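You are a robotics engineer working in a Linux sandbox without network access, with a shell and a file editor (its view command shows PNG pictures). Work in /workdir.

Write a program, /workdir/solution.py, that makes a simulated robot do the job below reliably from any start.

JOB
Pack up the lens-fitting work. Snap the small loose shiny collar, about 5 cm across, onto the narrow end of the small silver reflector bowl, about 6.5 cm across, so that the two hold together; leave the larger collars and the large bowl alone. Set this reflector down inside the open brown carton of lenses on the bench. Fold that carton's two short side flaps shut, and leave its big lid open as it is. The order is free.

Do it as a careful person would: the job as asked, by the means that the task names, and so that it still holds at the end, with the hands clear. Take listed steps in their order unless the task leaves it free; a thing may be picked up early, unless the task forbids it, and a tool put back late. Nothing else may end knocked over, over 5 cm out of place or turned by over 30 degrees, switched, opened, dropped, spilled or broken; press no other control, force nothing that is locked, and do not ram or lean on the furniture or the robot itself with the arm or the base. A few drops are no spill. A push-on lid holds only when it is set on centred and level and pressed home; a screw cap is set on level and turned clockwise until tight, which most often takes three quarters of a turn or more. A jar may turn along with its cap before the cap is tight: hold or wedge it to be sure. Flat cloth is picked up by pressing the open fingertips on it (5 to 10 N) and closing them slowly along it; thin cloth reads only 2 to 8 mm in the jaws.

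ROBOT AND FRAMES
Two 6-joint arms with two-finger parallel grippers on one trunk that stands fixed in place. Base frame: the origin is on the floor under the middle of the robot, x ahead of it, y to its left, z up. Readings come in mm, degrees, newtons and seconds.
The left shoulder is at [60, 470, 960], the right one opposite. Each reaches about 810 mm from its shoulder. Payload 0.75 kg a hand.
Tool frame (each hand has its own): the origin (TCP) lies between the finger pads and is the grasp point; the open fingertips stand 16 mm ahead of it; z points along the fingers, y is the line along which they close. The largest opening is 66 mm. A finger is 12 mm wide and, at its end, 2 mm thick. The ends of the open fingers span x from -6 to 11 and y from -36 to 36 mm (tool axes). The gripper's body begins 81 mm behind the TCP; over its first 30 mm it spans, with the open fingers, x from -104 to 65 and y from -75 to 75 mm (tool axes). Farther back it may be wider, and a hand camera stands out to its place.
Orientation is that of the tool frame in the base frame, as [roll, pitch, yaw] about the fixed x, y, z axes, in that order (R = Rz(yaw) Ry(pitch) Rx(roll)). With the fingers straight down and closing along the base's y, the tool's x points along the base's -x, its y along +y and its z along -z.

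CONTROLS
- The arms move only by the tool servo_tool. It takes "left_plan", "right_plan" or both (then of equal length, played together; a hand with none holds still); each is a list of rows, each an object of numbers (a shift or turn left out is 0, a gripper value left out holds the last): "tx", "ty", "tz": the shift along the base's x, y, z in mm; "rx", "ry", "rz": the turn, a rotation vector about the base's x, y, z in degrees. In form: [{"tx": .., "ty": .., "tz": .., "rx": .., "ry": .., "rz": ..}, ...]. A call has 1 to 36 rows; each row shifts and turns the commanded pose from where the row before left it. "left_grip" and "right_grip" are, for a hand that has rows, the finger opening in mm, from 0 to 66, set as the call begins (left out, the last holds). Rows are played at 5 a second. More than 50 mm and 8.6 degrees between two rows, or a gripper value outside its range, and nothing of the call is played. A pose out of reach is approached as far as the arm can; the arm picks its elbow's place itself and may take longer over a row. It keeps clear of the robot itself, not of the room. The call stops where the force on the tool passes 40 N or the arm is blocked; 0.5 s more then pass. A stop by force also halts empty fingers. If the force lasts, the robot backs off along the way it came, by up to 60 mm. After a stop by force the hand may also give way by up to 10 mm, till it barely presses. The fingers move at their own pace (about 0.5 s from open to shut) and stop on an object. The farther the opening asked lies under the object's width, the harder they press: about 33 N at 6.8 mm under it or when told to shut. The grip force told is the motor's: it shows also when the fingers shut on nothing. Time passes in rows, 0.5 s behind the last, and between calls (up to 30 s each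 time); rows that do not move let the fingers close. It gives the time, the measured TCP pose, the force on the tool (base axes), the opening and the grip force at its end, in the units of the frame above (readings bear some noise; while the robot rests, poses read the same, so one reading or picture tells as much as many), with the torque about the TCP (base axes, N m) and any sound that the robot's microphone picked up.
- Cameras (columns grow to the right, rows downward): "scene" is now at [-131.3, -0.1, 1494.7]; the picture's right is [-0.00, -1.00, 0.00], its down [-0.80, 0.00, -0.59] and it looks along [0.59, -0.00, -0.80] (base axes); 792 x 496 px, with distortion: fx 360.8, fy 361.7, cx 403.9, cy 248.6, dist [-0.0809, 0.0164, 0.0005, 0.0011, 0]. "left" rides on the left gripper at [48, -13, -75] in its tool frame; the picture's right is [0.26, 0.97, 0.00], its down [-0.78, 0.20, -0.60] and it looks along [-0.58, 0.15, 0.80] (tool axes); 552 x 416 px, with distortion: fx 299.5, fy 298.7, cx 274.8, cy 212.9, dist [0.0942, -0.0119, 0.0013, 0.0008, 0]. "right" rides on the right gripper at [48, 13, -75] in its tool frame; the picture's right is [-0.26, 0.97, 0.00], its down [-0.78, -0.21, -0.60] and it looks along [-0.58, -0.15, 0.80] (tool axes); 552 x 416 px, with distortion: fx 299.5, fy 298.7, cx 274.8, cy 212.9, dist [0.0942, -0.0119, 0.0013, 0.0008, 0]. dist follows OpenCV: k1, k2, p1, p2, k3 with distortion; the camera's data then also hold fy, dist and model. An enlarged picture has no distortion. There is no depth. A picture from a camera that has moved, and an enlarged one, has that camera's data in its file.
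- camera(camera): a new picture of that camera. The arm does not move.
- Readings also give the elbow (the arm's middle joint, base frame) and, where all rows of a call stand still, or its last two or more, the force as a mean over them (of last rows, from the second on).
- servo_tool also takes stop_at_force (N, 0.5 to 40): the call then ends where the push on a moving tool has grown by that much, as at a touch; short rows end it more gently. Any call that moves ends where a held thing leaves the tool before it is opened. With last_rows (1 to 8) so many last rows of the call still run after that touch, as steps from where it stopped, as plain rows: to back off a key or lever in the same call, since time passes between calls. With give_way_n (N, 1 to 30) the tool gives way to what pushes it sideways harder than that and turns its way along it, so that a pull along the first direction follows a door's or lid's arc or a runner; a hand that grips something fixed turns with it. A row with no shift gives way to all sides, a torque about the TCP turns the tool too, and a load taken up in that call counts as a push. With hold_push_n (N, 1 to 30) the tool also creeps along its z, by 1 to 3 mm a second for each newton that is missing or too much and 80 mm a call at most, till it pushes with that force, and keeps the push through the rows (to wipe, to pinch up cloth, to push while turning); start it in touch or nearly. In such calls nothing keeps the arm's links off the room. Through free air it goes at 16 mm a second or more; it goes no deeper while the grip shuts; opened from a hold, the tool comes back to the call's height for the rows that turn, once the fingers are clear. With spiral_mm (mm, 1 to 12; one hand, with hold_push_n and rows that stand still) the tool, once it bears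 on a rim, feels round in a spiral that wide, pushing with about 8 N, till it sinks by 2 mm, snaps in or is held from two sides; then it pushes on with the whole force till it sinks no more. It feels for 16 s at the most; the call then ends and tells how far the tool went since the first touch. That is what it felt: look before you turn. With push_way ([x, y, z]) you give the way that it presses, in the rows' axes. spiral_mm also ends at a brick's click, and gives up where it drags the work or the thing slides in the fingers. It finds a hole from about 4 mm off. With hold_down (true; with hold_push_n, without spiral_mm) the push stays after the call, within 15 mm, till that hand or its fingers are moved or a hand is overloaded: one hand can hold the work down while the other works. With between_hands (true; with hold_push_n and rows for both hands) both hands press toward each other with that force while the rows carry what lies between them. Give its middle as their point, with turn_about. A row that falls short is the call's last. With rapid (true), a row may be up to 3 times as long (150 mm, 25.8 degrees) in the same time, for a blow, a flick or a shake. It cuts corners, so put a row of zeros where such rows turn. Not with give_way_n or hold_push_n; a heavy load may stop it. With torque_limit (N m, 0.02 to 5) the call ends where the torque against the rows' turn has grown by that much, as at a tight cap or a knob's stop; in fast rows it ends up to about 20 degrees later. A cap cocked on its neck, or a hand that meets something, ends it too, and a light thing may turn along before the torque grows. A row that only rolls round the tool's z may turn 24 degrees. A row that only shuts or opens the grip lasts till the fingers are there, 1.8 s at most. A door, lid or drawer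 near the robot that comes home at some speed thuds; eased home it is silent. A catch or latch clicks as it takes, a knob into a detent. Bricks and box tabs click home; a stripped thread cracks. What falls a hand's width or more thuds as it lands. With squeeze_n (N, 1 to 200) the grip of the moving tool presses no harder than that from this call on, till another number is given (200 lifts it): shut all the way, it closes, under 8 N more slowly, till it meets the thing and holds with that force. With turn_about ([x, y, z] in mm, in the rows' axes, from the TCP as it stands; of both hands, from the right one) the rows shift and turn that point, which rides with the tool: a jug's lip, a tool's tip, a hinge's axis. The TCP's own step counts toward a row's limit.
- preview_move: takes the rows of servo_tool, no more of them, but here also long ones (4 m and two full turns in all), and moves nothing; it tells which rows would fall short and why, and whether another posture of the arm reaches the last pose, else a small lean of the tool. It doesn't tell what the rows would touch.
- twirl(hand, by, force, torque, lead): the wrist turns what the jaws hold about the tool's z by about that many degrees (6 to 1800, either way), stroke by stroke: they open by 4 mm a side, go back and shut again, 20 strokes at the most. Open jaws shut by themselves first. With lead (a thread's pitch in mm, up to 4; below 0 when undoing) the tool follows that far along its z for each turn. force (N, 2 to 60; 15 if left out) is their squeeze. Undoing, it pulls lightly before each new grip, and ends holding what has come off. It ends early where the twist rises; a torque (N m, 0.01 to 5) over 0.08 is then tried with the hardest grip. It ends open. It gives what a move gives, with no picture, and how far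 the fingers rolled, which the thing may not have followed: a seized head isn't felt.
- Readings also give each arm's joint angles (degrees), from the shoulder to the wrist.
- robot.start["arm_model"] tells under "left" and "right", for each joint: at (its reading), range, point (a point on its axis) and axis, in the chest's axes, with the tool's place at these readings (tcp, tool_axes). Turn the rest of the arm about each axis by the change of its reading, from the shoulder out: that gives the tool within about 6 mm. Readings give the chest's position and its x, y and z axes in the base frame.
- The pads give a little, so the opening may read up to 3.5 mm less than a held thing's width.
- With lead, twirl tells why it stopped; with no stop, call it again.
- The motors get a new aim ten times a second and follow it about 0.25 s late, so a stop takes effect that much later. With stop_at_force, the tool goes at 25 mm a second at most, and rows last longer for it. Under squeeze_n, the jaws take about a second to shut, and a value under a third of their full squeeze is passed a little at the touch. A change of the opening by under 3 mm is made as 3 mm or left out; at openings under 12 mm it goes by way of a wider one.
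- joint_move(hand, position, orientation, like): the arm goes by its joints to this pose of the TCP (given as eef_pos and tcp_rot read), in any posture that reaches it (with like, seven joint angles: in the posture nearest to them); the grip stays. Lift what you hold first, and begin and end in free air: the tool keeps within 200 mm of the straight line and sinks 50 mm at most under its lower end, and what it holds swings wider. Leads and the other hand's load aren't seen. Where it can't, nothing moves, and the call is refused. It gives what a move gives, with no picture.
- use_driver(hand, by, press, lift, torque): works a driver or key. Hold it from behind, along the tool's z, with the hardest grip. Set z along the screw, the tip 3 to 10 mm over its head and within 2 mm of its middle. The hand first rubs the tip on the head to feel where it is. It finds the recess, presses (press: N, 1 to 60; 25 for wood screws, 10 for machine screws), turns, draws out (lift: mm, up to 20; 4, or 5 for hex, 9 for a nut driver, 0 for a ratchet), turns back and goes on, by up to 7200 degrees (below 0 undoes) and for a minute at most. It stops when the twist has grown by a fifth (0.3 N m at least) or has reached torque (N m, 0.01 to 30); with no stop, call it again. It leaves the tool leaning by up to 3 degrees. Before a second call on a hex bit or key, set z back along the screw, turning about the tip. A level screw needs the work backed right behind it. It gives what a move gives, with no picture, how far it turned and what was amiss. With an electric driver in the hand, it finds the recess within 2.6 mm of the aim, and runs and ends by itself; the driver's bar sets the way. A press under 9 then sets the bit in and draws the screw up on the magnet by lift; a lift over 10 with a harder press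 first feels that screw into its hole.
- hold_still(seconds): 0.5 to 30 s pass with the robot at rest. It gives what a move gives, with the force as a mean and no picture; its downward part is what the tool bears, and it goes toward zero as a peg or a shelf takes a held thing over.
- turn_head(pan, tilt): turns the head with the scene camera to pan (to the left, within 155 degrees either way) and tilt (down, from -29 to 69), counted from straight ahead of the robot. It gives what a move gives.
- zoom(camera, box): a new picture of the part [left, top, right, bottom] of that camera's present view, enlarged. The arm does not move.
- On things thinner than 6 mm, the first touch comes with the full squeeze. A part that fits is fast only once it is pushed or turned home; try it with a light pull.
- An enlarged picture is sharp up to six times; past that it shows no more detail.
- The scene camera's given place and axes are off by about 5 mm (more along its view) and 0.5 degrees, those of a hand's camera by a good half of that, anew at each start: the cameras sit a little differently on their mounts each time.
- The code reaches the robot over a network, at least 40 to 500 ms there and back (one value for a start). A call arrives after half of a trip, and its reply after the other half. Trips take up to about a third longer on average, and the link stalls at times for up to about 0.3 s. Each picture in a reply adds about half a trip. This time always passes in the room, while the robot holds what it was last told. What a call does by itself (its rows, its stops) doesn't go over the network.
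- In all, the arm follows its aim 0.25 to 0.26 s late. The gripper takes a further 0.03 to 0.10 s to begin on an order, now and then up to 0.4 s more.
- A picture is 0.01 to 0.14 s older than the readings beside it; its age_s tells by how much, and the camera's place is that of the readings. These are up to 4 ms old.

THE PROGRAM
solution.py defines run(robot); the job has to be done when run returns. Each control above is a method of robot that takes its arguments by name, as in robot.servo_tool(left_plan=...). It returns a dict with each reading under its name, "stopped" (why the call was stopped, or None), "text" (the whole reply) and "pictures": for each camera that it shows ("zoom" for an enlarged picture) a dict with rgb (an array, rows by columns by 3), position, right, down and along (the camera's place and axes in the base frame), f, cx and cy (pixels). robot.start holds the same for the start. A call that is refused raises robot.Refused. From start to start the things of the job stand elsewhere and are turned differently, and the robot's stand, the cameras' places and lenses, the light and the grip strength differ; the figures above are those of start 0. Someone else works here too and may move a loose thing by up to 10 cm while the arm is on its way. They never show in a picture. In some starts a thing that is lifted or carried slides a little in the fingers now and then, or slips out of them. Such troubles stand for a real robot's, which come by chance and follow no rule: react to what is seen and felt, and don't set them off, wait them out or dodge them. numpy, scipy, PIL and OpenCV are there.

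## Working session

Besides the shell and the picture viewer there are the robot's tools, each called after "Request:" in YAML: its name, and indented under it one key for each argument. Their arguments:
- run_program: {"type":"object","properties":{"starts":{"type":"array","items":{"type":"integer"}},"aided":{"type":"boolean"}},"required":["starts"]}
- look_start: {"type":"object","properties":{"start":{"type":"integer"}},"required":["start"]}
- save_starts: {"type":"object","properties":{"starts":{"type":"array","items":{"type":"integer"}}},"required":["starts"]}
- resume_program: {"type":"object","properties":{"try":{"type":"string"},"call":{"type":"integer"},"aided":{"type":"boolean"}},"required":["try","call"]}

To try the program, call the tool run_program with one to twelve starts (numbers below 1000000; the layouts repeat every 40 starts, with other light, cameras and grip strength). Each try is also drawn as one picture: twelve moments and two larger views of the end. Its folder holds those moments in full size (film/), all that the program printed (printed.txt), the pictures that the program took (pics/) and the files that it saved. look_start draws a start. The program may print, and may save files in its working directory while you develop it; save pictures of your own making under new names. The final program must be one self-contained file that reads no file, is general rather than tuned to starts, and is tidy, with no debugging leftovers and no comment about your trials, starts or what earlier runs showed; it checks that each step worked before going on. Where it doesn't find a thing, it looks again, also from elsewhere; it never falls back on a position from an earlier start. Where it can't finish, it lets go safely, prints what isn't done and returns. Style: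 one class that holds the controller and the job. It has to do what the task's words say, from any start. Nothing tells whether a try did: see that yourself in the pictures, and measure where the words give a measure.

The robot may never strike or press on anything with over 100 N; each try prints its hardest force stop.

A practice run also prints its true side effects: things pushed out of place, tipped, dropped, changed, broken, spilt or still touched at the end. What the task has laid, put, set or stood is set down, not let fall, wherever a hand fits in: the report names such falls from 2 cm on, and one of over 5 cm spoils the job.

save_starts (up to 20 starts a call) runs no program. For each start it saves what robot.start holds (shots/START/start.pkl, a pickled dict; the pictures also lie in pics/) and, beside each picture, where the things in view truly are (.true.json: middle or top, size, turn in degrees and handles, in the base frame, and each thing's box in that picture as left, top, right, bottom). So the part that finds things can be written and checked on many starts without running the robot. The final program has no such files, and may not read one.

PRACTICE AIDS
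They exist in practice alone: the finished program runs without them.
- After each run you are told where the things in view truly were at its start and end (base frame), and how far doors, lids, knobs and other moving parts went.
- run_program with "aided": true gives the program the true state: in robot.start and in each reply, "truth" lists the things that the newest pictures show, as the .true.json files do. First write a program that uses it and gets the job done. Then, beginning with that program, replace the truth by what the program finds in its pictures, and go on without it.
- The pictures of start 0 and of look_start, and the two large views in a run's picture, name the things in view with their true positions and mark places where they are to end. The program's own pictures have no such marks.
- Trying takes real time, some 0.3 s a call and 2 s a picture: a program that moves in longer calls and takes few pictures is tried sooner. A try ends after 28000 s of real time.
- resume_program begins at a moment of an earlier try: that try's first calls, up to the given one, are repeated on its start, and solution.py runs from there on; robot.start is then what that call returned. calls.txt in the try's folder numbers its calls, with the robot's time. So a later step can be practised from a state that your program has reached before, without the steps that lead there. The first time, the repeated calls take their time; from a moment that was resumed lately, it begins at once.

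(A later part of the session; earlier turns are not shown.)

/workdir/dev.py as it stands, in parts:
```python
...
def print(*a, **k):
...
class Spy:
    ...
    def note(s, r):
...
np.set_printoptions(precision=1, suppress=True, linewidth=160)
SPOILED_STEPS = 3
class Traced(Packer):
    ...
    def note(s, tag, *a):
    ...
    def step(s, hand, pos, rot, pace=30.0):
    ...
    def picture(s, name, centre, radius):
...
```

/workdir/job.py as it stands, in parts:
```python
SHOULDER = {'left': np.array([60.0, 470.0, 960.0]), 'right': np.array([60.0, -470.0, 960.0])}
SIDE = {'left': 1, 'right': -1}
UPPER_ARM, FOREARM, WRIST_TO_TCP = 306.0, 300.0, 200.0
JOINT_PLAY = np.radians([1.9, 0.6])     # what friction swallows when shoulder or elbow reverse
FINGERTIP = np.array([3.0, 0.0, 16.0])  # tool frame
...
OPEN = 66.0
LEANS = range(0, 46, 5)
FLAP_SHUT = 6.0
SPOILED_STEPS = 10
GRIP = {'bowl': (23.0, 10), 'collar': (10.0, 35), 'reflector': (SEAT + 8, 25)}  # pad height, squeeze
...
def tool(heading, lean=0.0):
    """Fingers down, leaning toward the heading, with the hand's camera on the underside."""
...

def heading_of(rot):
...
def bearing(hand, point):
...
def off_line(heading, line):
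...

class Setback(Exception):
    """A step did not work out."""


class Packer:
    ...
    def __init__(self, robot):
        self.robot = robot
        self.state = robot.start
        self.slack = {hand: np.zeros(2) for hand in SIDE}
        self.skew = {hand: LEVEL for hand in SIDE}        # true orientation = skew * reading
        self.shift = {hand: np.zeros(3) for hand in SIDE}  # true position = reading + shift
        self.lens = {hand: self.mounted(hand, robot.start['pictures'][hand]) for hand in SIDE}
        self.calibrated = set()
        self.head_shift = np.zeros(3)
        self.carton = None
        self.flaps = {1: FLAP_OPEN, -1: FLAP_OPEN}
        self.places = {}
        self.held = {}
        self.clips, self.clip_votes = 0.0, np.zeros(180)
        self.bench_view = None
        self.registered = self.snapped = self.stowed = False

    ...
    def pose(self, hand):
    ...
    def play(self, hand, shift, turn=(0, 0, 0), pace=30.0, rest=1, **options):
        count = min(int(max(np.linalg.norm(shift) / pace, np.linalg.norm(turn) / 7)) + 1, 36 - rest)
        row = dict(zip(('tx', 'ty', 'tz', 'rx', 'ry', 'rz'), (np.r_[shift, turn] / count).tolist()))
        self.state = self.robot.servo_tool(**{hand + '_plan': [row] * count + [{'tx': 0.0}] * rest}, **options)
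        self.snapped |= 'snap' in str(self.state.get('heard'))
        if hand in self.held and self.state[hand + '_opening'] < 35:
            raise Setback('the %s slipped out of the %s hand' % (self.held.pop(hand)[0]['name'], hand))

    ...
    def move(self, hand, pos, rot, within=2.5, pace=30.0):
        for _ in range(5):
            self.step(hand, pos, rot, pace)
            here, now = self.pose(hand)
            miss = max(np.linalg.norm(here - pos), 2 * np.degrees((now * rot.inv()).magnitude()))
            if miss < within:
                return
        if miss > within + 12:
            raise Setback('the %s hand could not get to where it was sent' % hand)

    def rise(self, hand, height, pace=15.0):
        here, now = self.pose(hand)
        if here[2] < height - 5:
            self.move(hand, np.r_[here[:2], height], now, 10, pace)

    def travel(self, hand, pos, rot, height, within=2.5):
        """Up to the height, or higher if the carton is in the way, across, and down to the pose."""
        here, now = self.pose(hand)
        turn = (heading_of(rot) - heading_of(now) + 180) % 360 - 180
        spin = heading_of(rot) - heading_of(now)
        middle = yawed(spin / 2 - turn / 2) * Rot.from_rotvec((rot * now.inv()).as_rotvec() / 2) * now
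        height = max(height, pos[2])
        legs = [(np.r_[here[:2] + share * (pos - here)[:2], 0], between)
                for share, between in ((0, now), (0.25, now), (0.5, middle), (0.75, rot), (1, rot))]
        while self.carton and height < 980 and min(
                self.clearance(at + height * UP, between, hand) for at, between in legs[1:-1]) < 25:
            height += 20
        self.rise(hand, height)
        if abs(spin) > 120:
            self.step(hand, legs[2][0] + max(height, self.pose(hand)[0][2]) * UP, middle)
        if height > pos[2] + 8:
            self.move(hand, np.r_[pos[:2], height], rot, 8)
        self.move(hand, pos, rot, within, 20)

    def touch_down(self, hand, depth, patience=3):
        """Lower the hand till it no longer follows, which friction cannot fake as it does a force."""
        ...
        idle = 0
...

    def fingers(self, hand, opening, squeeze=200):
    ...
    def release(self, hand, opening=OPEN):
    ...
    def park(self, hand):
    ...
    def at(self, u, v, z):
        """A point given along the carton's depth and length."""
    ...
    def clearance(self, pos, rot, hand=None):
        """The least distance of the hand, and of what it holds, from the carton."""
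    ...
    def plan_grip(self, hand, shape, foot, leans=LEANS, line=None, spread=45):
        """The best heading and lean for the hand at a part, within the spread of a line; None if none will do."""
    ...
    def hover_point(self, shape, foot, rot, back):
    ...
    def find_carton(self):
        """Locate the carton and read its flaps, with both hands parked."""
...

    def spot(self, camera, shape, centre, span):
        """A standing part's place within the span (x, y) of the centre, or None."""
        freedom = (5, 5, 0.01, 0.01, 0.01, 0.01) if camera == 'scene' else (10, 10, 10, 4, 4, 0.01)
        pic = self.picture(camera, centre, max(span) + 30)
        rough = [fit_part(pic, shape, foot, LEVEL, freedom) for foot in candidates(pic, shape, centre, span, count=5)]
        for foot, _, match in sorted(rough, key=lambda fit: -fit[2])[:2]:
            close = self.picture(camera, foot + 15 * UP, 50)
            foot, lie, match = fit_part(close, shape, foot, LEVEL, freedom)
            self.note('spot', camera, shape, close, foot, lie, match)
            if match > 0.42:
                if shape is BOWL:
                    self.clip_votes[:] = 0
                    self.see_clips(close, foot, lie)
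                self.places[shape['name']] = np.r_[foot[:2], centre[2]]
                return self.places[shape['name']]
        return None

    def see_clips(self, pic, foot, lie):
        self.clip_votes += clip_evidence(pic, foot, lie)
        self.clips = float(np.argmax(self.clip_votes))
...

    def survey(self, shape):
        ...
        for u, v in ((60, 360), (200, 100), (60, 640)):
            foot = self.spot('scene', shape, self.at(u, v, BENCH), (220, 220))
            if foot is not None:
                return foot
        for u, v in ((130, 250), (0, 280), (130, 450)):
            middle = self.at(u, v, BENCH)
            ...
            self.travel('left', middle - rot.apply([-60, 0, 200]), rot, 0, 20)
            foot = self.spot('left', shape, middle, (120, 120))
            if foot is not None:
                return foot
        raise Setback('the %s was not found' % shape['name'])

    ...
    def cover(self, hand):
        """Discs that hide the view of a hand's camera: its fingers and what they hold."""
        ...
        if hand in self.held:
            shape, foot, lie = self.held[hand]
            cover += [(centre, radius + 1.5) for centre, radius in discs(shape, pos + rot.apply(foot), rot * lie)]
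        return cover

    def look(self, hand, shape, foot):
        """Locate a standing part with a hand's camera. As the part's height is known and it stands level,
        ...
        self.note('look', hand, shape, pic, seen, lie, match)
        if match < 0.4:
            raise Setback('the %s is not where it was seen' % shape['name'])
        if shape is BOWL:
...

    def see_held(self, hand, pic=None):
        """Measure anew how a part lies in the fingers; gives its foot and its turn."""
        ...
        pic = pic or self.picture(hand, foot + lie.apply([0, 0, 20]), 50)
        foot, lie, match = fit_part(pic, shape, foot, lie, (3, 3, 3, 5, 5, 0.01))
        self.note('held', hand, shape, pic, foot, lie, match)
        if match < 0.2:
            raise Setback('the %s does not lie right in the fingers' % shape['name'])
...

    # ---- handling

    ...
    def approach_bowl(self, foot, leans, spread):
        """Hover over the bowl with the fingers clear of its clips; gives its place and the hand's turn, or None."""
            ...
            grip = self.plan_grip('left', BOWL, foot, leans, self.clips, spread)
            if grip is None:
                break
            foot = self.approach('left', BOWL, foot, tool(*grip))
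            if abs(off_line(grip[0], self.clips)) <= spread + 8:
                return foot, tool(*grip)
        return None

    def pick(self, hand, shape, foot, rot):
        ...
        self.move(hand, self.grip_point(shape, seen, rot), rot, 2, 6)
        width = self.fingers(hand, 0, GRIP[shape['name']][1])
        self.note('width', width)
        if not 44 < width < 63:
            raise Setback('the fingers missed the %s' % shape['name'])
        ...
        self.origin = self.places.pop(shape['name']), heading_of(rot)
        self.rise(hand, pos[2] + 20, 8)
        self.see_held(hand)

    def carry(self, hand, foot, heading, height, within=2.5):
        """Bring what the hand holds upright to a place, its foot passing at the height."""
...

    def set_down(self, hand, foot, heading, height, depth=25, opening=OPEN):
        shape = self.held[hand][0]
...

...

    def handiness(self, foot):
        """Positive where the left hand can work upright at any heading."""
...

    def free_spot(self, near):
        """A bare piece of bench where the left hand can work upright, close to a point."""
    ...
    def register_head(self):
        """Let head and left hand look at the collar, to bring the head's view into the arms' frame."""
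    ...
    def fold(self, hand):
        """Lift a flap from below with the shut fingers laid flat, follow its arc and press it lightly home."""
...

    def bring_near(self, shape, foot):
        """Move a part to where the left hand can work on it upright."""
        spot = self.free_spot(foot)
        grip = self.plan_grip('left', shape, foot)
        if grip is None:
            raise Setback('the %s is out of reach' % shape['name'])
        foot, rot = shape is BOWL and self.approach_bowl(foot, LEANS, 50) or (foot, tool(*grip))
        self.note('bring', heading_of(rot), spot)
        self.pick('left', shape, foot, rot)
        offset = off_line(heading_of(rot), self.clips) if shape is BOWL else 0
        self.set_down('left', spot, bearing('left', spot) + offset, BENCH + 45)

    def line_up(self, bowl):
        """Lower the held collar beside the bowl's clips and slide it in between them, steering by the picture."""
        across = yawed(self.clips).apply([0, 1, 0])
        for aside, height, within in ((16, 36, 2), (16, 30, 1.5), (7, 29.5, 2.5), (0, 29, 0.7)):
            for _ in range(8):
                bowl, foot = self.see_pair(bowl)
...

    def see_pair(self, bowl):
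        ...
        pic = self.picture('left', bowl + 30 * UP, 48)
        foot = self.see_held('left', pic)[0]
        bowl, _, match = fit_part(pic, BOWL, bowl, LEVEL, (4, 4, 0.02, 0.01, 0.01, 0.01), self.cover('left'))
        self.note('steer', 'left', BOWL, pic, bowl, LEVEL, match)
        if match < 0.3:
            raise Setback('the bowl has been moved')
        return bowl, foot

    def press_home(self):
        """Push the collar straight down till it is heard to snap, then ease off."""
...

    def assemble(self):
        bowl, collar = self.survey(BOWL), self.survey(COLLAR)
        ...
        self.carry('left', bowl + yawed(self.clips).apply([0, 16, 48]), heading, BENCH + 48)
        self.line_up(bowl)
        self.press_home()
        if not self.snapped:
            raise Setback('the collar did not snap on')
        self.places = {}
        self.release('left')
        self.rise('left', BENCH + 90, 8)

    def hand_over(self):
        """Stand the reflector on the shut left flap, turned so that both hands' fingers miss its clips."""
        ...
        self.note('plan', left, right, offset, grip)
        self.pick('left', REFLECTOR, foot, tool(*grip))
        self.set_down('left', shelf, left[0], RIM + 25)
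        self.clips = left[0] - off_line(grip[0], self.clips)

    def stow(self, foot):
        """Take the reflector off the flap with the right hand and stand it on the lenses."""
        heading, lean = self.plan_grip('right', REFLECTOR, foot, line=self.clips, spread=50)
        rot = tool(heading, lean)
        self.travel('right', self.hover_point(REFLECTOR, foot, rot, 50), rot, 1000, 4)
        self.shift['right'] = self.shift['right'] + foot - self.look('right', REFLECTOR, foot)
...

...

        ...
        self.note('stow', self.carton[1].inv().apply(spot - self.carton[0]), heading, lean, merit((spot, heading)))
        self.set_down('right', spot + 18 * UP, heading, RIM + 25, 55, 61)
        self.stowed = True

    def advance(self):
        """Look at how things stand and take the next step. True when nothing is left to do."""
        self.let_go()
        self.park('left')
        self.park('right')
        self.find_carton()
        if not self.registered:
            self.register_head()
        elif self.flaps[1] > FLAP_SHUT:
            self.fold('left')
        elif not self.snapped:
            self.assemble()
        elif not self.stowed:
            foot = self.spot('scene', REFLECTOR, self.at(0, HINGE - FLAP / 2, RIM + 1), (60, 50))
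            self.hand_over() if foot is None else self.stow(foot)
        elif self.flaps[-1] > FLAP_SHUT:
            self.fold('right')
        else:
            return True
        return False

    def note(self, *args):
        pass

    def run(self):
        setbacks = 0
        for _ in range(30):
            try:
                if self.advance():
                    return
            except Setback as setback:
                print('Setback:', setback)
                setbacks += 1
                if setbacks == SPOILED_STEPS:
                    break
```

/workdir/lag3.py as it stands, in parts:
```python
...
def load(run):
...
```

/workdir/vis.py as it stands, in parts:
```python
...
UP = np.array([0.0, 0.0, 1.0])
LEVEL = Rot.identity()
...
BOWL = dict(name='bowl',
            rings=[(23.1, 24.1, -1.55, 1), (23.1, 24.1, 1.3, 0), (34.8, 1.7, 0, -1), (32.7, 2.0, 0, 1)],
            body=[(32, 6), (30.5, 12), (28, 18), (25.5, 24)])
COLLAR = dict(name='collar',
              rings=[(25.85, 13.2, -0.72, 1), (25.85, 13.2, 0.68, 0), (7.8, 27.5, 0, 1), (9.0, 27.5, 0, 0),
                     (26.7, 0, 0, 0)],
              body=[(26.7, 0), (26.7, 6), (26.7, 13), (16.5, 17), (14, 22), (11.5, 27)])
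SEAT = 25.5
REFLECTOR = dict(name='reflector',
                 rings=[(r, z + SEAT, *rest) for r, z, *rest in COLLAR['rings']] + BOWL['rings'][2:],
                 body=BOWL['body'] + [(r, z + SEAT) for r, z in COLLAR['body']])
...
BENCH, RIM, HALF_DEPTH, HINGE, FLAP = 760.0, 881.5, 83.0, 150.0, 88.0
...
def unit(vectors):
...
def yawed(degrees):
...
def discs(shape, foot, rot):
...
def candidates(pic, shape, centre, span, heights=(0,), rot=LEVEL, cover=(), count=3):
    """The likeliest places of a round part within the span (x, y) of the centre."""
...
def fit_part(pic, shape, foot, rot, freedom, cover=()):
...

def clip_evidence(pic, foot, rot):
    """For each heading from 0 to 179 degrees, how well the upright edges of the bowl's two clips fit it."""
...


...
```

```bash
cd /workdir; cp job.py job_v1.py; cp vis.py vis_v1.py; python3 - <<'E'
import re
s=open('job.py').read()
def rep(a,b,n=1):
    global s
    assert s.count(a)==n,(a,s.count(a))
    s=s.replace(a,b)
rep("np.radians([1.9, 0.6])  ","np.radians([2.2, 0.8])  ")
rep("FLAP_SHUT = 6.0","FLAP_SHUT = 8.0")
rep('''class Setback(Exception):''','''def within_reach(hand, pos, rot):
    """The position, drawn in toward the shoulder where the arm would have to stretch for it."""
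    reach = pos - rot.apply([0, 0, WRIST_TO_TCP]) - SHOULDER[hand]
    return pos - unit(reach * [1, 1, 0]) * max(np.hypot(*reach[:2]) - np.sqrt(580 ** 2 - reach[2] ** 2), 0)


class Setback(Exception):''')
rep('''        self.head_shift = np.zeros(3)
''','''        self.head, self.head_shift = robot.start['pictures']['scene'], np.zeros(3)
''')
rep('''        self.held = {}
''','''        self.held, self.width, self.origin = {}, 0.0, None
''')
rep('''        self.snapped |= 'snap' in str(self.state.get('heard'))
        if hand in self.held and self.state[hand + '_opening'] < 35:
''','''        lost = 'left the tool' in str(self.state['stopped']) or self.state[hand + '_opening'] < self.width - 10
        if hand in self.held and lost:
''')
rep('''        for _ in range(5):
            self.step(hand, pos, rot, pace)
            here, now = self.pose(hand)
''','''        stops = 0
        for _ in range(5):
            self.step(hand, pos, rot, pace)
            stops += bool(self.state['stopped'])
            if stops == 2:
                raise Setback('something is in the way of the %s hand' % hand)
            here, now = self.pose(hand)
''')
rep("self.move(hand, np.r_[here[:2], height], now, 10, pace)","self.move(hand, within_reach(hand, np.r_[here[:2], height], now), now, 10, pace)")
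rep("self.move(hand, np.r_[pos[:2], height], rot, 8)","self.move(hand, within_reach(hand, np.r_[pos[:2], height], rot), rot, 8)")
# seeing
a=s.index("    def spot(self");b=s.index("    def see_clips")
s=s[:a]+'''    def spot(self, camera, shape, centre, span):
        """Where a camera sees a standing part within the span (x, y) of the centre, or None."""
        freedom = (15, 15, 15, 0.01, 0.01, 0.01) if camera == 'scene' else (10, 10, 10, 4, 4, 0.01)
        pic = self.picture(camera, centre, max(span) + 30)
        rough = [fit_part(pic, shape, foot, LEVEL, freedom) for foot in candidates(pic, shape, centre, span, count=5)]
        for foot, _, match in sorted(rough, key=lambda fit: -fit[2])[:2]:
            close = self.picture(camera, foot + 15 * UP, 50)
            foot, lie, match = fit_part(close, shape, foot, LEVEL, freedom)
            self.note('spot', camera, shape, close, foot, lie, match)
            if match > 0.45:
                if shape is BOWL:
                    self.clip_votes[:] = 0
                    self.see_clips(close, foot, lie)
                ray = foot - close['position']
                self.places[shape['name']] = foot + ray * (centre[2] - foot[2]) / ray[2]
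                return foot
        return None

'''+s[b:]
rep('''            foot = self.spot('scene', shape, self.at(u, v, BENCH), (220, 220))
            if foot is not None:
                return foot
''','''            if self.spot('scene', shape, self.at(u, v, BENCH), (220, 220)) is not None:
                return self.places[shape['name']]
''')
rep('''            foot = self.spot('left', shape, middle, (120, 120))
            if foot is not None:
                return foot
''','''            if self.spot('left', shape, middle, (120, 120)) is not None:
                return self.places[shape['name']]
''')
rep('''        foot, lie, match = fit_part(pic, shape, foot, lie, (3, 3, 3, 5, 5, 0.01))
        self.note('held', hand, shape, pic, foot, lie, match)
        if match < 0.2:''','''        foot, lie, match = fit_loose(pic, shape, foot, lie, 12)
        self.note('held', hand, shape, pic, foot, lie, match)
        if match < 0.4:''')
rep('''        width = self.fingers(hand, 0, GRIP[shape['name']][1])
        self.note('width', width)
        if not 44 < width < 63:''','''        self.width = self.fingers(hand, 0, GRIP[shape['name']][1])
        self.note('width', self.width)
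        if not 44 < self.width < 63:''')
a=s.index("    def set_down(self");b=s.index("    def handiness")
s=s[:a]+'''    def set_down(self, hand, foot, heading, height, doubt=0, opening=OPEN):
        """Stand what the hand holds at a place. Where the height of what bears it is in doubt, that is felt for."""
        shape = self.held[hand][0]
        self.carry(hand, foot + 10 * UP, heading, height)
        seen, lie = self.see_held(hand)
        if np.linalg.norm(seen - foot - 10 * UP) > 5 or lie.apply(UP)[2] < np.cos(np.radians(4)):
            self.carry(hand, foot + 10 * UP, heading, 0)
            seen = self.see_held(hand)[0]
        if not self.touch_down(hand, seen[2] - foot[2] + doubt - 1.5) and doubt:
            raise Setback('nothing bore the %s where it was to stand' % shape['name'])
        pos, rot = self.pose(hand)
        self.places[shape['name']] = pos + rot.apply(self.held[hand][1])
        self.note('stood', self.places[shape['name']])
        self.release(hand, opening)
        self.move(hand, pos - rot.apply([0, 0, 20]) + 20 * UP, rot, 10, 8)

    def let_go(self):
        """Put back what a hand holds and open both."""
        for hand in SIDE:
            if hand in self.held:
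                foot, heading = self.origin
                self.set_down(hand, foot, heading, foot[2] + 45, 0 if foot[2] < BENCH + 5 else 15)
            if self.state[hand + '_opening'] < OPEN - 1:
                self.release(hand)

'''+s[b:]
a=s.index("    def bring_near(self");b=s.index("    def line_up")
s=s[:a]+'''    def bring_near(self, shape, foot):
        """Move a part to where the left hand can work on it upright, with its clips in line with the arm."""
        spot, clips = self.free_spot(foot), self.clips if shape is REFLECTOR else None
        grip = self.plan_grip('left', shape, foot, line=clips) or self.plan_grip('left', shape, foot)
        if grip is None:
            raise Setback('the %s is out of reach' % shape['name'])
        foot, rot = shape is BOWL and self.approach_bowl(foot, LEANS, 50) or (foot, tool(*grip))
        self.note('bring', heading_of(rot), spot)
        self.pick('left', shape, foot, rot)
        offset = 0 if shape is COLLAR else off_line(heading_of(rot), self.clips)
        path = np.linspace(foot, spot, 20)
        free = all(np.linalg.norm(path - place, axis=1).min() > 85 for place in self.places.values())
        self.set_down('left', spot, bearing('left', spot) + offset, BENCH + (20 if free else 45))
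        if shape is REFLECTOR:
            self.clips = bearing('left', spot)

'''+s[b:]
rep('''        if match < 0.3:
            raise Setback('the bowl has been moved')''','''        if match < 0.4:
            raise Setback('the bowl has been moved')''')
a=s.index("    def press_home(self");b=s.index("    def assemble")
s=s[:a]+'''    def press_home(self, depth):
        """Push the collar straight down till it is heard to snap or the command lies that much lower, then ease off."""
        start, pushed = self.pose('left')[0], 0.0
        while pushed < depth:
            before = self.pose('left')[0]
            self.play('left', np.r_[0.7 * (start - before)[:2], -3], pace=1.6, rest=0)
            self.note('   press', self.pose('left')[0] - start, self.state['left_contact_force'])
            if self.state['stopped']:
                return
            pushed += 3 - (before - self.pose('left')[0])[2]
            if 'snap' in str(self.state.get('heard')):
                break
        self.play('left', max(pushed - 3, 0) * UP, pace=5)
        self.slack['left'][:] = 0

    def bowl_follows(self, bowl):
        """Lift the collar a little and see whether the bowl hangs on it or has stayed on the bench."""
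        self.rise('left', self.pose('left')[0][2] + 18, 5)
        pic = self.picture('left', bowl + 40 * UP, 58)
        foot, lie = self.see_held('left', pic)
        hangs, stays = (fit_part(pic, BOWL, *place, (2, 2, 1, 1, 1, 0.01), self.cover('left'))[2]
                        for place in ((foot - lie.apply(SEAT * UP), lie), (bowl, LEVEL)))
        self.note('pull', hangs, stays)
        return hangs > max(stays, 0.25)

'''+s[b:]
rep('''        self.line_up(bowl)
        self.press_home()
        if not self.snapped:
            raise Setback('the collar did not snap on')
        self.places = {}
        self.release('left')
        self.rise('left', BENCH + 90, 8)
''','''        for depth in (24, 36, 45):
            bowl = self.line_up(bowl)
            self.press_home(depth)
            if self.bowl_follows(bowl):
                _, foot, lie = self.held['left']
                self.held['left'] = REFLECTOR, foot - lie.apply(SEAT * UP), lie
                self.snapped, self.places, self.origin = True, {}, (bowl, heading)
                return self.set_down('left', bowl, heading, 0)
        raise Setback('the collar did not snap on')
''')
rep('''        self.pick('left', REFLECTOR, foot, tool(*grip))
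        self.set_down('left', shelf, left[0], RIM + 25)
''','''        if grip is None:
            return self.bring_near(REFLECTOR, foot)
        self.pick('left', REFLECTOR, foot, tool(*grip))
        self.set_down('left', shelf, left[0], RIM + 25, 15)
''')
rep('''        heading, lean = self.plan_grip('right', REFLECTOR, foot, line=self.clips, spread=50)
        rot = tool(heading, lean)
''','''        grip = self.plan_grip('right', REFLECTOR, foot, line=self.clips, spread=50) or self.plan_grip('right', REFLECTOR, foot)
        if grip is None:
            raise Setback('the reflector is out of the right hand\\'s reach')
        rot, lean = tool(*grip), grip[1]
''')
rep('''        self.set_down('right', spot + 18 * UP, heading, RIM + 25, 55, 61)
        self.stowed = True
''','''        self.set_down('right', spot + 18 * UP, heading, RIM + 25, 45, 61)
        foot = self.places['reflector']
        pic = self.picture('right', foot + 25 * UP, 60)
        foot, lie, match = fit_loose(pic, REFLECTOR, foot, LEVEL, 15, self.cover('right'))
        self.note('look', 'right', REFLECTOR, pic, foot, lie, match)
        self.stowed = True
''')
rep('''            foot = self.spot('scene', REFLECTOR, self.at(0, HINGE - FLAP / 2, RIM + 1), (60, 50))
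            self.hand_over() if foot is None else self.stow(foot)
''','''            if self.spot('scene', REFLECTOR, self.at(0, HINGE - FLAP / 2, RIM + 1), (60, 50)) is None:
                self.hand_over()
            else:
                self.stow(self.places['reflector'])
''')
open('job.py','w').write(s)
v=open('vis.py').read()
a=v.index("def clip_evidence")
v=v[:a]+'''def fit_loose(pic, shape, foot, rot, span, cover=()):
    """Fit a part that may have tipped, or slid by up to the span, from the given pose."""
    freedom, middle = (3, 3, 3, 5, 5, 0.01), rot.apply([0, 0, shape['body'][-1][1] / 2])
    fits = [fit_part(pic, shape, foot, rot, freedom, cover)]
    for tip, headings in ((0, 1), (12, 6), (24, 12)):
        if max(fit[2] for fit in fits) > 0.5:
            break
        for heading in np.linspace(0, 360, headings, endpoint=False):
            turn = Rot.from_rotvec(yawed(heading).apply([tip, 0, 0]), degrees=True)
            guess = candidates(pic, shape, foot + middle - turn.apply(middle), (span, span), (-8, 0), turn * rot, cover, 1)[0]
            fits.append(fit_part(pic, shape, guess, turn * rot, (6, 6, 8, 6, 6, 0.01), cover))
    return max(fits, key=lambda fit: fit[2])


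'''+v[a:]
open('vis.py','w').write(v)
E
grep -n "def register_head" -A14 job.py; sed -i 's/^SPOILED_STEPS = 3/SPOILED_STEPS = 5/' dev.py; cat vis.py job.py dev.py > solution.py; python3 -c "import ast;ast.parse(open('solution.py').read())"; python3 -m pyflakes solution.py 2>/dev/null | head
```

```text
468:    def register_head(self):
469-        """Let head and left hand look at the collar, to bring the head's view into the arms' frame."""
470-        foot = self.survey(COLLAR)
471-        rot = tool(*(self.plan_grip('left', COLLAR, foot) or (bearing('left', foot), 40)))
472-        self.travel('left', self.hover_point(COLLAR, foot, rot, 50), rot, 960, 5)
473-        felt = self.look('left', COLLAR, foot)
474-        self.park('left')
475-        seen = self.spot('scene', COLLAR, felt, (30, 30))
476-        if seen is None:
477-            raise Setback('the collar has been moved')
478-        self.head_shift += felt - seen
479-        self.registered = True
480-
481-    def fold(self, hand):
482-        """Lift a flap from below with the shut fingers laid flat, follow its arc and press it lightly home."""
```

```bash
cd /workdir; python3 - <<'E'
s=open('job.py').read()
def rep(a,b,n=1):
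    global s
    assert s.count(a)==n,(a,s.count(a))
    s=s.replace(a,b)
def between(a,b,new):
    global s
    i=s.index(a);j=s.index(b,i) if b else len(s)
    s=s[:i]+new+s[j:]
between("    def travel(self","    def touch_down",'''    def travel(self, hand, pos, rot, height, within=2.5):
        """Go to a pose. Unless it is close by, go up first: to the height, or higher if the carton is in the way."""
        here, now = self.pose(hand)
        if np.linalg.norm((pos - here)[:2]) > 15 or (rot * now.inv()).magnitude() > np.radians(15):
            spin = heading_of(rot) - heading_of(now)
            middle = yawed(180 * (abs(spin) > 180)) * Rot.from_rotvec((rot * now.inv()).as_rotvec() / 2) * now
            legs = [((here + share * (pos - here)) * [1, 1, 0], turn) for share, turn in ((0.25, now), (0.5, middle), (0.75, rot))]
            height = max(height, pos[2])
            while self.carton and height < 980 and min(self.clearance(at + height * UP, turn, hand) for at, turn in legs) < 25:
                height += 20
            self.rise(hand, height)
            if abs(spin) > 120:
                self.step(hand, legs[1][0] + max(height, self.pose(hand)[0][2]) * UP, middle)
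            if height > pos[2] + 8:
                self.move(hand, within_reach(hand, np.r_[pos[:2], height], rot), rot, 8)
        self.move(hand, pos, rot, within, 20)

''')
between("    def see_held(self","    # ---- handling",'''    def load(self, hand):
        """The foot and the turn of the part that a hand holds."""
        (pos, rot), (_, foot, lie) = self.pose(hand), self.held[hand]
        return pos + rot.apply(foot), rot * lie

    def see_held(self, hand, pic=None):
        """Measure anew how a part lies in the fingers. False if it cannot be made out."""
        shape, (pos, rot), (foot, lie) = self.held[hand][0], self.pose(hand), self.load(hand)
        pic = pic or self.picture(hand, foot + lie.apply([0, 0, 20]), 50)
        foot, lie, match = fit_loose(pic, shape, foot, lie, 12)
        self.note('held', hand, shape, pic, foot, lie, match)
        if match > 0.4:
            self.held[hand] = shape, rot.inv().apply(foot - pos), rot.inv() * lie
        return match > 0.4

''')
rep('''            shape, foot, lie = self.held[hand]
            cover += [(centre, radius + 1.5) for centre, radius in discs(shape, pos + rot.apply(foot), rot * lie)]
''','''            cover += [(centre, radius + 1.5) for centre, radius in discs(self.held[hand][0], *self.load(hand))]
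''')
rep('''        if self.state[hand + '_opening'] < OPEN - 1:
            self.release(hand)
        foot = self.approach''','''        foot = self.approach''')
rep('''        self.rise(hand, pos[2] + 20, 8)
        self.see_held(hand)
''','''        self.rise(hand, pos[2] + 20, 8)
        if not self.see_held(hand):
            raise Setback('the %s does not lie right in the fingers' % shape['name'])
''')
between("    def set_down(self","    def let_go",'''    def set_down(self, hand, foot, heading, height, doubt=0, opening=OPEN):
        """Stand what the hand holds at a place. Where the height of what bears it is in doubt, that is felt for."""
        name = self.held[hand][0]['name']
        for _ in range(2):
            self.carry(hand, foot + 10 * UP, heading, height)
            self.see_held(hand)
            seen, lie = self.load(hand)
            if np.linalg.norm(seen - foot - 10 * UP) < 5 and lie.apply(UP)[2] > np.cos(np.radians(4)):
                break
        if not self.touch_down(hand, seen[2] - foot[2] + doubt - 1.5) and doubt:
            raise Setback('nothing bore the %s where it was to stand' % name)
        self.places[name], (pos, rot) = self.load(hand)[0], self.pose(hand)
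        self.note('stood', self.places[name])
        self.release(hand, opening)
        self.move(hand, pos - rot.apply([0, 0, 20]) + 20 * UP, rot, 10, 8)

''')
rep('''        foot = self.see_held('left', pic)[0]
        bowl, _, match''','''        if not self.see_held('left', pic):
            raise Setback('the collar does not lie right in the fingers')
        bowl, _, match''')
rep('''        return bowl, foot
''','''        return bowl, self.load('left')[0]
''')
rep('''        foot, lie = self.see_held('left', pic)
        hangs''','''        self.see_held('left', pic)
        foot, lie = self.load('left')
        hangs''')
rep("heading, RIM + 25, 45, 61)","heading, RIM + 25, 50, 61)")
between("    def register_head(self","    def fold",'''    def register_head(self):
        """Let head and left hand look at the collar, to bring the head's view into the arms' frame."""
        foot = self.places['collar']
        rot = tool(*(self.plan_grip('left', COLLAR, foot) or (bearing('left', foot), 40)))
        self.travel('left', self.hover_point(COLLAR, foot, rot, 50), rot, 960, 5)
        felt = self.look('left', COLLAR, foot)
        self.park('left')
        seen = self.spot('scene', COLLAR, foot, (3, 3))
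        if seen is None:
            raise Setback('the collar has been moved')
        self.head_shift += felt - seen
        self.registered = True

''')
between("    def advance(self",None,'''    def advance(self):
        """Look at how things stand and take the next step. True when nothing is left to do."""
        self.let_go()
        self.park('left')
        self.park('right')
        self.find_carton()
        shelf = self.at(0, HINGE - FLAP / 2, RIM + 1)
        if not (self.registered or self.snapped) and self.spot('scene', COLLAR, self.at(60, 360, BENCH), (220, 220)) is not None:
            self.register_head()
        elif self.snapped and not self.stowed and self.spot('scene', REFLECTOR, shelf, (60, 50)) is not None:
            self.stow(self.places['reflector'])
        elif self.flaps[1] > FLAP_SHUT:
            self.fold('left')
        elif not self.snapped:
            self.assemble()
        elif not self.stowed:
            self.hand_over()
        elif self.flaps[-1] > FLAP_SHUT:
            self.fold('right')
        else:
            return True
        return False

    def give_up(self):
        """Leave nothing in the hands, draw them back and say what is left to do."""
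        for hand in SIDE:
            try:
                if hand in self.held:
                    self.touch_down(hand, 200)
                self.release(hand)
                self.park(hand)
            except (Setback, self.robot.Refused) as setback:
                print('Setback:', setback)
        steps = {'snap the collar onto the bowl': self.snapped, 'set the reflector in the carton': self.stowed,
                 'shut the left flap': self.flaps[1] <= FLAP_SHUT, 'shut the right flap': self.flaps[-1] <= FLAP_SHUT}
        print('Not done:', '; '.join(step for step, done in steps.items() if not done))

    def note(self, *args):
        pass

    def run(self):
        setbacks = 0
        for _ in range(40):
            try:
                if self.advance():
                    return
            except (Setback, self.robot.Refused) as setback:
                print('Setback:', setback)
                setbacks += 1
                if setbacks == SPOILED_STEPS:
                    break
        self.give_up()
''')
open('job.py','w').write(s)
E
cat vis.py job.py dev.py > solution.py; python3 -c "import ast;ast.parse(open('solution.py').read())"
```

```text
(no output)
```

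Request:
run_program:
  starts: [2,27,12,6]
  aided: true

```text
start 2: the program ran to its end; ended at 591 s after 448 calls; force stops 0; side effects: bowl was dropped, not set down; picture: runs/021_start2/film.png
truly, at the start (base frame, mm): reflector bowl middle [563.0, 169.0, 776.0], turned -139.0 degrees; lens carton top [412.0, -118.0, 764.0], turned -90.0 degrees; right dust flap middle [378.0, -305.0, 870.0], turned to 196.1 degrees (shut 0.0, open 190.0); left dust flap middle [445.0, 71.0, 869.0], turned to 193.4 degrees (shut 0.0, open 190.0); lens carton lid middle [280.0, -94.0, 819.0], turned to 232.2 degrees (shut 0.0, open 190.0); electric screwdriver middle [476.0, -455.0, 1085.0], turned -60.0 degrees; lens middle [383.0, 10.0, 777.0], turned -22.0 degrees; lens middle [355.0, -184.0, 790.0], turned -83.0 degrees; lens middle [382.0, 9.0, 774.0], turned -54.0 degrees; lens middle [357.0, -184.0, 787.0], turned -76.0 degrees; lens middle [385.0, 9.0, 771.0], turned -63.0 degrees; lens middle [357.0, -185.0, 784.0], turned -87.0 degrees; lens middle [385.0, 10.0, 768.0], turned -42.0 degrees; lens carton middle [412.0, -117.0, 820.0], turned -100.0 degrees; lens middle [355.0, -183.0, 781.0], turned -23.0 degrees; lens middle [365.0, -135.0, 787.0], turned -73.0 degrees
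truly, at the end (base frame, mm): reflector bowl middle [439.0, -148.0, 809.0], turned 0.0 degrees; lens carton top [413.0, -117.0, 764.0], turned -90.0 degrees; right dust flap middle [393.0, -221.0, 882.0], turned to -0.0 degrees (shut 0.0, open 190.0); left dust flap middle [431.0, -11.0, 880.0], turned to -0.0 degrees (shut 0.0, open 190.0); right direction switch middle [454.0, -468.0, 1143.0], slid to -0.0 (shut 0.0, open 10.0); electric screwdriver middle [476.0, -455.0, 1085.0], turned -60.0 degrees; right start lever middle [488.0, -476.0, 1057.0], turned to -0.0 degrees (shut 0.0, open 4.0); right torque collar middle [475.0, -455.0, 971.0], turned to 60.0 degrees (shut 0.0, open 200.0); right driver bit middle [475.0, -455.0, 917.0], turned to -0.0 degrees (shut 0.0, open 360.0); tissue paper middle [414.0, -365.0, 762.0], its own corners [[374.0, -346.0, 762.0], [395.0, -405.0, 762.0], [453.0, -383.0, 762.0], [432.0, -325.0, 762.0]], 100% lying open; lens middle [356.0, -182.0, 790.0], turned -83.0 degrees; tissue paper middle [420.0, -232.0, 786.0], its own corners [[379.0, -210.0, 794.0], [382.0, -257.0, 771.0], [461.0, -254.0, 778.0], [458.0, -207.0, 800.0]], 93% lying open; tissue paper middle [416.0, -226.0, 785.0], its own corners [[366.0, -216.0, 790.0], [387.0, -261.0, 766.0], [465.0, -240.0, 788.0], [445.0, -186.0, 788.0]], 93% lying open; lens middle [358.0, -183.0, 787.0], turned -76.0 degrees; lens middle [358.0, -183.0, 784.0], turned -87.0 degrees; lens middle [356.0, -182.0, 781.0], turned -23.0 degrees
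truly, parts that move: right dust flap turns from 0 (shut) to 190 (open) degrees: 196.1 at the start, -0 to 197.2 on the way, -0 at the end; left dust flap turns from 0 (shut) to 190 (open) degrees: 193.4 at the start, -0 to 193.4 on the way, -0 at the end; lens carton lid turns from 0 (shut) to 190 (open) degrees: 232.2 at the start, 232.2 to 233.6 on the way, 233.6 at the end; right torque collar turns from 0 (shut) to 200 (open) degrees: 60 at the start, 60 to 60 on the way, 60 at the end; right driver bit turns from 0 (shut) to 360 (open) degrees: -0 at the start, -0 to -0 on the way, -0 at the end; right direction switch slides from 0 (shut) to 10 (open) mm: -0 at the start, -0 to -0 on the way, -0 at the end; right start lever turns from 0 (shut) to 4 (open) degrees: -0 at the start, -0 to -0 on the way, -0 at the end
  #81 STOP stopped in row 8 (left hand): the held thing left the tool; the commanded pose is now the 
Setback: the bowl slipped out of the left hand
Setback: the bowl is not where it was seen
Setback: the bowl has been moved
head [ 6.1  7.7 -0.2] flaps {1: 4.0, -1: 4.0} skew [array([-1.4,  2.6, -0. ]), array([ 0.2, -1.6,  0. ])] {'left': array([ 0. ,  0. , -2.6]), 'right': array([-2.7, -3.8,  0.4])}

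start 27: the program ran to its end; ended at 874 s after 554 calls; force stops 0; side effects: none; picture: runs/021_start27/film.png
truly, at the start (base frame, mm): reflector bowl middle [604.0, 317.0, 776.0], turned 47.0 degrees; lens carton top [512.0, -118.0, 764.0], turned -90.0 degrees; right dust flap middle [478.0, -305.0, 870.0], turned to 196.1 degrees (shut 0.0, open 190.0); left dust flap middle [545.0, 71.0, 869.0], turned to 193.4 degrees (shut 0.0, open 190.0); lens carton lid middle [380.0, -94.0, 819.0], turned to 232.2 degrees (shut 0.0, open 190.0); tuck flap middle [313.0, -83.0, 754.0], turned to 38.0 degrees (shut 0.0, open 100.0); lens carton middle [512.0, -118.0, 820.0], turned -100.0 degrees; tissue paper middle [484.0, -100.0, 786.0], its own corners [[460.0, -70.0, 779.0], [457.0, -125.0, 792.0], [507.0, -127.0, 796.0], [510.0, -72.0, 780.0]], 100% lying open; tissue paper middle [520.0, -160.0, 793.0], its own corners [[477.0, -144.0, 793.0], [494.0, -198.0, 792.0], [562.0, -176.0, 791.0], [545.0, -122.0, 793.0]], 100% lying open; tissue paper middle [520.0, -210.0, 790.0], its own corners [[475.0, -186.0, 798.0], [481.0, -232.0, 770.0], [565.0, -235.0, 785.0], [559.0, -179.0, 788.0]], 92% lying open; tissue paper middle [523.0, -216.0, 794.0], its own corners [[487.0, -186.0, 799.0], [480.0, -237.0, 788.0], [559.0, -242.0, 778.0], [566.0, -196.0, 800.0]], 94% lying open; tissue paper middle [537.0, -75.0, 786.0], its own corners [[494.0, -37.0, 784.0], [488.0, -97.0, 800.0], [581.0, -113.0, 790.0], [588.0, -49.0, 785.0]], 96% lying open; tissue paper middle [544.0, -76.0, 790.0], its own corners [[539.0, -25.0, 788.0], [492.0, -73.0, 790.0], [550.0, -125.0, 793.0], [596.0, -80.0, 785.0]], 99% lying open; lens middle [561.0, -151.0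, 790.0], turned -21.0 degrees; lens middle [561.0, -154.0, 787.0], turned -67.0 degrees; tissue paper middle [538.0, -70.0, 782.0], its own corners [[482.0, -57.0, 778.0], [513.0, -116.0, 799.0], [595.0, -85.0, 784.0], [564.0, -21.0, 774.0]], 99% lying open
truly, at the end (base frame, mm): reflector bowl middle [615.0, 257.0, 776.0], turned -35.0 degrees; right dust flap middle [478.0, -304.0, 870.0], turned to 196.9 degrees (shut 0.0, open 190.0); left dust flap middle [530.0, -12.0, 880.0], turned to -0.0 degrees (shut 0.0, open 190.0); right direction switch middle [554.0, -468.0, 1143.0], slid to -0.0 (shut 0.0, open 10.0); electric screwdriver middle [576.0, -455.0, 1085.0], turned -60.0 degrees; right torque collar middle [575.0, -455.0, 971.0], turned to 60.0 degrees (shut 0.0, open 200.0); right driver bit middle [574.0, -455.0, 917.0], turned to -0.0 degrees (shut 0.0, open 360.0); tissue paper middle [513.0, -365.0, 762.0], its own corners [[474.0, -346.0, 762.0], [495.0, -405.0, 762.0], [553.0, -383.0, 762.0], [532.0, -325.0, 762.0]], 100% lying open; lens carton lid middle [380.0, -94.0, 818.0], turned to 232.8 degrees (shut 0.0, open 190.0)
truly, parts that move: right dust flap turns from 0 (shut) to 190 (open) degrees: 196.1 at the start, 196.1 to 196.9 on the way, 196.9 at the end; left dust flap turns from 0 (shut) to 190 (open) degrees: 193.4 at the start, -0 to 193.4 on the way, -0 at the end; lens carton lid turns from 0 (shut) to 190 (open) degrees: 232.2 at the start, 232.2 to 232.8 on the way, 232.8 at the end; tuck flap turns from 0 (shut) to 100 (open) degrees: 38 at the start, 38 to 38 on the way, 38 at the end; right direction switch slides from 0 (shut) to 10 (open) mm: -0 at the start, -0 to -0 on the way, -0 at the end; right torque collar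 turns from 0 (shut) to 200 (open) degrees: 60 at the start, 60 to 60 on the way, 60 at the end; right driver bit turns from 0 (shut) to 360 (open) degrees: -0 at the start, -0 to -0 on the way, -0 at the end
  #172 STOP stopped in row 5 (left hand): the held thing left the tool; the commanded pose is now the 
Setback: the bowl slipped out of the left hand
  #423 STOP stopped in row 7 (left hand): the held thing left the tool; the commanded pose is now the 
Setback: the bowl slipped out of the left hand
  #492 STOP stopped in row 5 (left hand): the held thing left the tool; the commanded pose is now the 
Setback: the bowl slipped out of the left hand
  #520 STOP stopped in row 5 (left hand): the held thing left the tool; the commanded pose is now the 
Setback: the bowl slipped out of the left hand
  #549 STOP stopped in row 3 (left hand): the held thing left the tool; the commanded pose is now the 
Setback: the bowl slipped out of the left hand
Not done: snap the collar onto the bowl; set the reflector in the carton; shut the right flap
head [-7.5  9.6 13.9] flaps {1: 0.0, -1: 195.0} skew [array([ 2.2, -1.5,  0. ]), array([0., 0., 0.])] {'left': array([ 0. ,  0. , -1.2]), 'right': array([0., 0., 0.])}

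start 12: the program ran to its end; ended at 775 s after 558 calls; force stops 0; side effects: none; picture: runs/021_start12/film.png
truly, at the start (base frame, mm): reflector bowl middle [436.0, 156.0, 776.0], turned -39.0 degrees; lens carton top [412.0, -68.0, 764.0], turned -90.0 degrees; right dust flap middle [378.0, -255.0, 870.0], turned to 196.1 degrees (shut 0.0, open 190.0); left dust flap middle [445.0, 121.0, 869.0], turned to 193.4 degrees (shut 0.0, open 190.0); lens carton lid middle [280.0, -44.0, 819.0], turned to 232.2 degrees (shut 0.0, open 190.0); lens middle [355.0, -134.0, 790.0], turned -83.0 degrees; lens middle [357.0, -134.0, 787.0], turned -76.0 degrees; lens middle [365.0, -85.0, 787.0], turned -73.0 degrees; lens middle [357.0, -135.0, 784.0], turned -87.0 degrees; lens middle [365.0, -87.0, 784.0], turned -78.0 degrees; lens middle [355.0, -134.0, 781.0], turned -23.0 degrees; lens carton middle [412.0, -68.0, 820.0], turned -100.0 degrees; lens middle [366.0, -85.0, 781.0], turned -77.0 degrees; lens middle [356.0, -135.0, 778.0], turned -66.0 degrees; lens middle [365.0, -86.0, 778.0], turned -4.0 degrees; lens middle [356.0, -133.0, 775.0], turned -82.0 degrees
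truly, at the end (base frame, mm): reflector bowl middle [432.0, -121.0, 809.0], turned -176.0 degrees; lens carton top [413.0, -65.0, 764.0], turned -90.0 degrees; right dust flap middle [393.0, -169.0, 882.0], turned to -0.0 degrees (shut 0.0, open 190.0); left dust flap middle [431.0, 41.0, 880.0], turned to -0.0 degrees (shut 0.0, open 190.0); right direction switch middle [454.0, -418.0, 1143.0], slid to -0.0 (shut 0.0, open 10.0); electric screwdriver middle [476.0, -405.0, 1085.0], turned -60.0 degrees; right start lever middle [488.0, -426.0, 1057.0], turned to -0.0 degrees (shut 0.0, open 4.0); right torque collar middle [475.0, -405.0, 971.0], turned to 60.0 degrees (shut 0.0, open 200.0); right driver bit middle [474.0, -405.0, 917.0], turned to -0.0 degrees (shut 0.0, open 360.0); tissue paper middle [413.0, -315.0, 762.0], its own corners [[374.0, -296.0, 762.0], [395.0, -355.0, 762.0], [453.0, -333.0, 762.0], [432.0, -275.0, 762.0]], 100% lying open; tissue paper middle [423.0, -165.0, 792.0], its own corners [[385.0, -136.0, 794.0], [382.0, -190.0, 794.0], [461.0, -191.0, 781.0], [465.0, -140.0, 789.0]], 99% lying open; tissue paper middle [420.0, -160.0, 789.0], its own corners [[374.0, -138.0, 792.0], [382.0, -187.0, 774.0], [466.0, -183.0, 785.0], [457.0, -125.0, 789.0]], 98% lying open; reflector collar middle [433.0, -122.0, 832.0], turned 89.0 degrees; tissue paper middle [460.0, 256.0, 762.0], its own corners [[451.0, 253.0, 764.0], [456.0, 247.0, 760.0], [469.0, 258.0, 760.0], [463.0, 265.0, 760.0]], 100% lying open
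truly, parts that move: right dust flap turns from 0 (shut) to 190 (open) degrees: 196.1 at the start, -0 to 197.1 on the way, -0 at the end; left dust flap turns from 0 (shut) to 190 (open) degrees: 193.4 at the start, -0 to 193.4 on the way, -0 at the end; lens carton lid turns from 0 (shut) to 190 (open) degrees: 232.2 at the start, 232.2 to 232.9 on the way, 232.9 at the end; right direction switch slides from 0 (shut) to 10 (open) mm: -0 at the start, -0 to -0 on the way, -0 at the end; right torque collar turns from 0 (shut) to 200 (open) degrees: 60 at the start, 60 to 60 on the way, 60 at the end; right driver bit turns from 0 (shut) to 360 (open) degrees: -0 at the start, -0 to -0 on the way, -0 at the end; right start lever turns from 0 (shut) to 4 (open) degrees: -0 at the start, -0 to -0 on the way, -0 at the end
Setback: the bowl has been moved
Setback: the bowl has been moved
Setback: the bowl has been moved
Setback: the bowl has been moved
head [-1.   0.6  4.5] flaps {1: 2.0, -1: 0.0} skew [array([ 0.8, -0.5, -0. ]), array([ 0.9, -2.1,  0. ])] {'left': array([0. , 0. , 0.2]), 'right': array([-6.1,  4.8,  0. ])}

start 6: the program ran to its end; ended at 468 s after 302 calls; force stops 0; side effects: none; picture: runs/021_start6/film.png
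truly, at the start (base frame, mm): lens carton top [462.0, -68.0, 764.0], turned -90.0 degrees; right dust flap middle [428.0, -255.0, 870.0], turned to 196.1 degrees (shut 0.0, open 190.0); left dust flap middle [495.0, 121.0, 869.0], turned to 193.4 degrees (shut 0.0, open 190.0); lens carton lid middle [330.0, -44.0, 819.0], turned to 232.2 degrees (shut 0.0, open 190.0); tuck flap middle [263.0, -33.0, 754.0], turned to 38.0 degrees (shut 0.0, open 100.0); lens carton middle [462.0, -68.0, 820.0], turned -100.0 degrees; tissue paper middle [434.0, -50.0, 786.0], its own corners [[410.0, -20.0, 779.0], [407.0, -75.0, 792.0], [457.0, -77.0, 796.0], [460.0, -22.0, 780.0]], 100% lying open; tissue paper middle [470.0, -110.0, 793.0], its own corners [[427.0, -94.0, 793.0], [444.0, -148.0, 792.0], [512.0, -126.0, 791.0], [495.0, -72.0, 793.0]], 100% lying open; tissue paper middle [470.0, -160.0, 790.0], its own corners [[425.0, -136.0, 798.0], [431.0, -182.0, 770.0], [515.0, -185.0, 785.0], [509.0, -129.0, 788.0]], 92% lying open; tissue paper middle [473.0, -166.0, 794.0], its own corners [[437.0, -136.0, 799.0], [430.0, -187.0, 788.0], [509.0, -192.0, 778.0], [516.0, -146.0, 800.0]], 94% lying open; tissue paper middle [487.0, -25.0, 786.0], its own corners [[444.0, 13.0, 784.0], [438.0, -47.0, 800.0], [531.0, -63.0, 790.0], [538.0, 1.0, 785.0]], 96% lying open; tissue paper middle [494.0, -26.0, 790.0], its own corners [[489.0, 25.0, 788.0], [442.0, -23.0, 790.0], [500.0, -75.0, 793.0], [546.0, -30.0, 785.0]], 99% lying open; tissue paper middle [488.0, -20.0, 782.0], its own corners [[432.0, -7.0, 778.0], [463.0, -66.0, 799.0], [545.0, -35.0, 784.0], [514.0, 29.0, 774.0]], 99% lying open; lens middle [511.0, -101.0, 790.0], turned -21.0 degrees; lens middle [511.0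, -104.0, 787.0], turned -67.0 degrees; lens middle [512.0, -103.0, 784.0], turned -72.0 degrees
truly, at the end (base frame, mm): reflector bowl middle [486.0, -109.0, 809.0], turned 9.0 degrees; right dust flap middle [444.0, -172.0, 882.0], turned to -0.0 degrees (shut 0.0, open 190.0); left dust flap middle [481.0, 39.0, 880.0], turned to -0.0 degrees (shut 0.0, open 190.0); right direction switch middle [504.0, -418.0, 1143.0], slid to -0.0 (shut 0.0, open 10.0); electric screwdriver middle [526.0, -405.0, 1085.0], turned -60.0 degrees; right start lever middle [538.0, -426.0, 1057.0], turned to -0.0 degrees (shut 0.0, open 4.0); right torque collar middle [525.0, -405.0, 971.0], turned to 60.0 degrees (shut 0.0, open 200.0); right driver bit middle [524.0, -405.0, 917.0], turned to -0.0 degrees (shut 0.0, open 360.0); tissue paper middle [463.0, -315.0, 762.0], its own corners [[424.0, -296.0, 762.0], [445.0, -355.0, 762.0], [503.0, -333.0, 762.0], [482.0, -275.0, 762.0]], 100% lying open; tissue paper middle [510.0, 256.0, 762.0], its own corners [[501.0, 253.0, 764.0], [506.0, 247.0, 760.0], [519.0, 258.0, 760.0], [513.0, 265.0, 760.0]], 100% lying open
truly, parts that move: right dust flap turns from 0 (shut) to 190 (open) degrees: 196.1 at the start, -0 to 197.3 on the way, -0 at the end; left dust flap turns from 0 (shut) to 190 (open) degrees: 193.4 at the start, -0 to 193.4 on the way, -0 at the end; lens carton lid turns from 0 (shut) to 190 (open) degrees: 232.2 at the start, 232.2 to 233.8 on the way, 233.8 at the end; tuck flap turns from 0 (shut) to 100 (open) degrees: 38 at the start, 38 to 38 on the way, 38 at the end; right direction switch slides from 0 (shut) to 10 (open) mm: -0 at the start, -0 to -0 on the way, -0 at the end; right torque collar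 turns from 0 (shut) to 200 (open) degrees: 60 at the start, 60 to 60 on the way, 60 at the end; right driver bit turns from 0 (shut) to 360 (open) degrees: -0 at the start, -0 to -0 on the way, -0 at the end; right start lever turns from 0 (shut) to 4 (open) degrees: -0 at the start, -0 to -0 on the way, -0 at the end
head [-9.   6.4  8.2] flaps {1: 2.0, -1: 2.0} skew [array([-1.2,  1. ,  0. ]), array([-1.7, -2.7,  0. ])] {'left': array([ 0. ,  0. , -1.3]), 'right': array([-5. ,  1.4, -3.6])}
```

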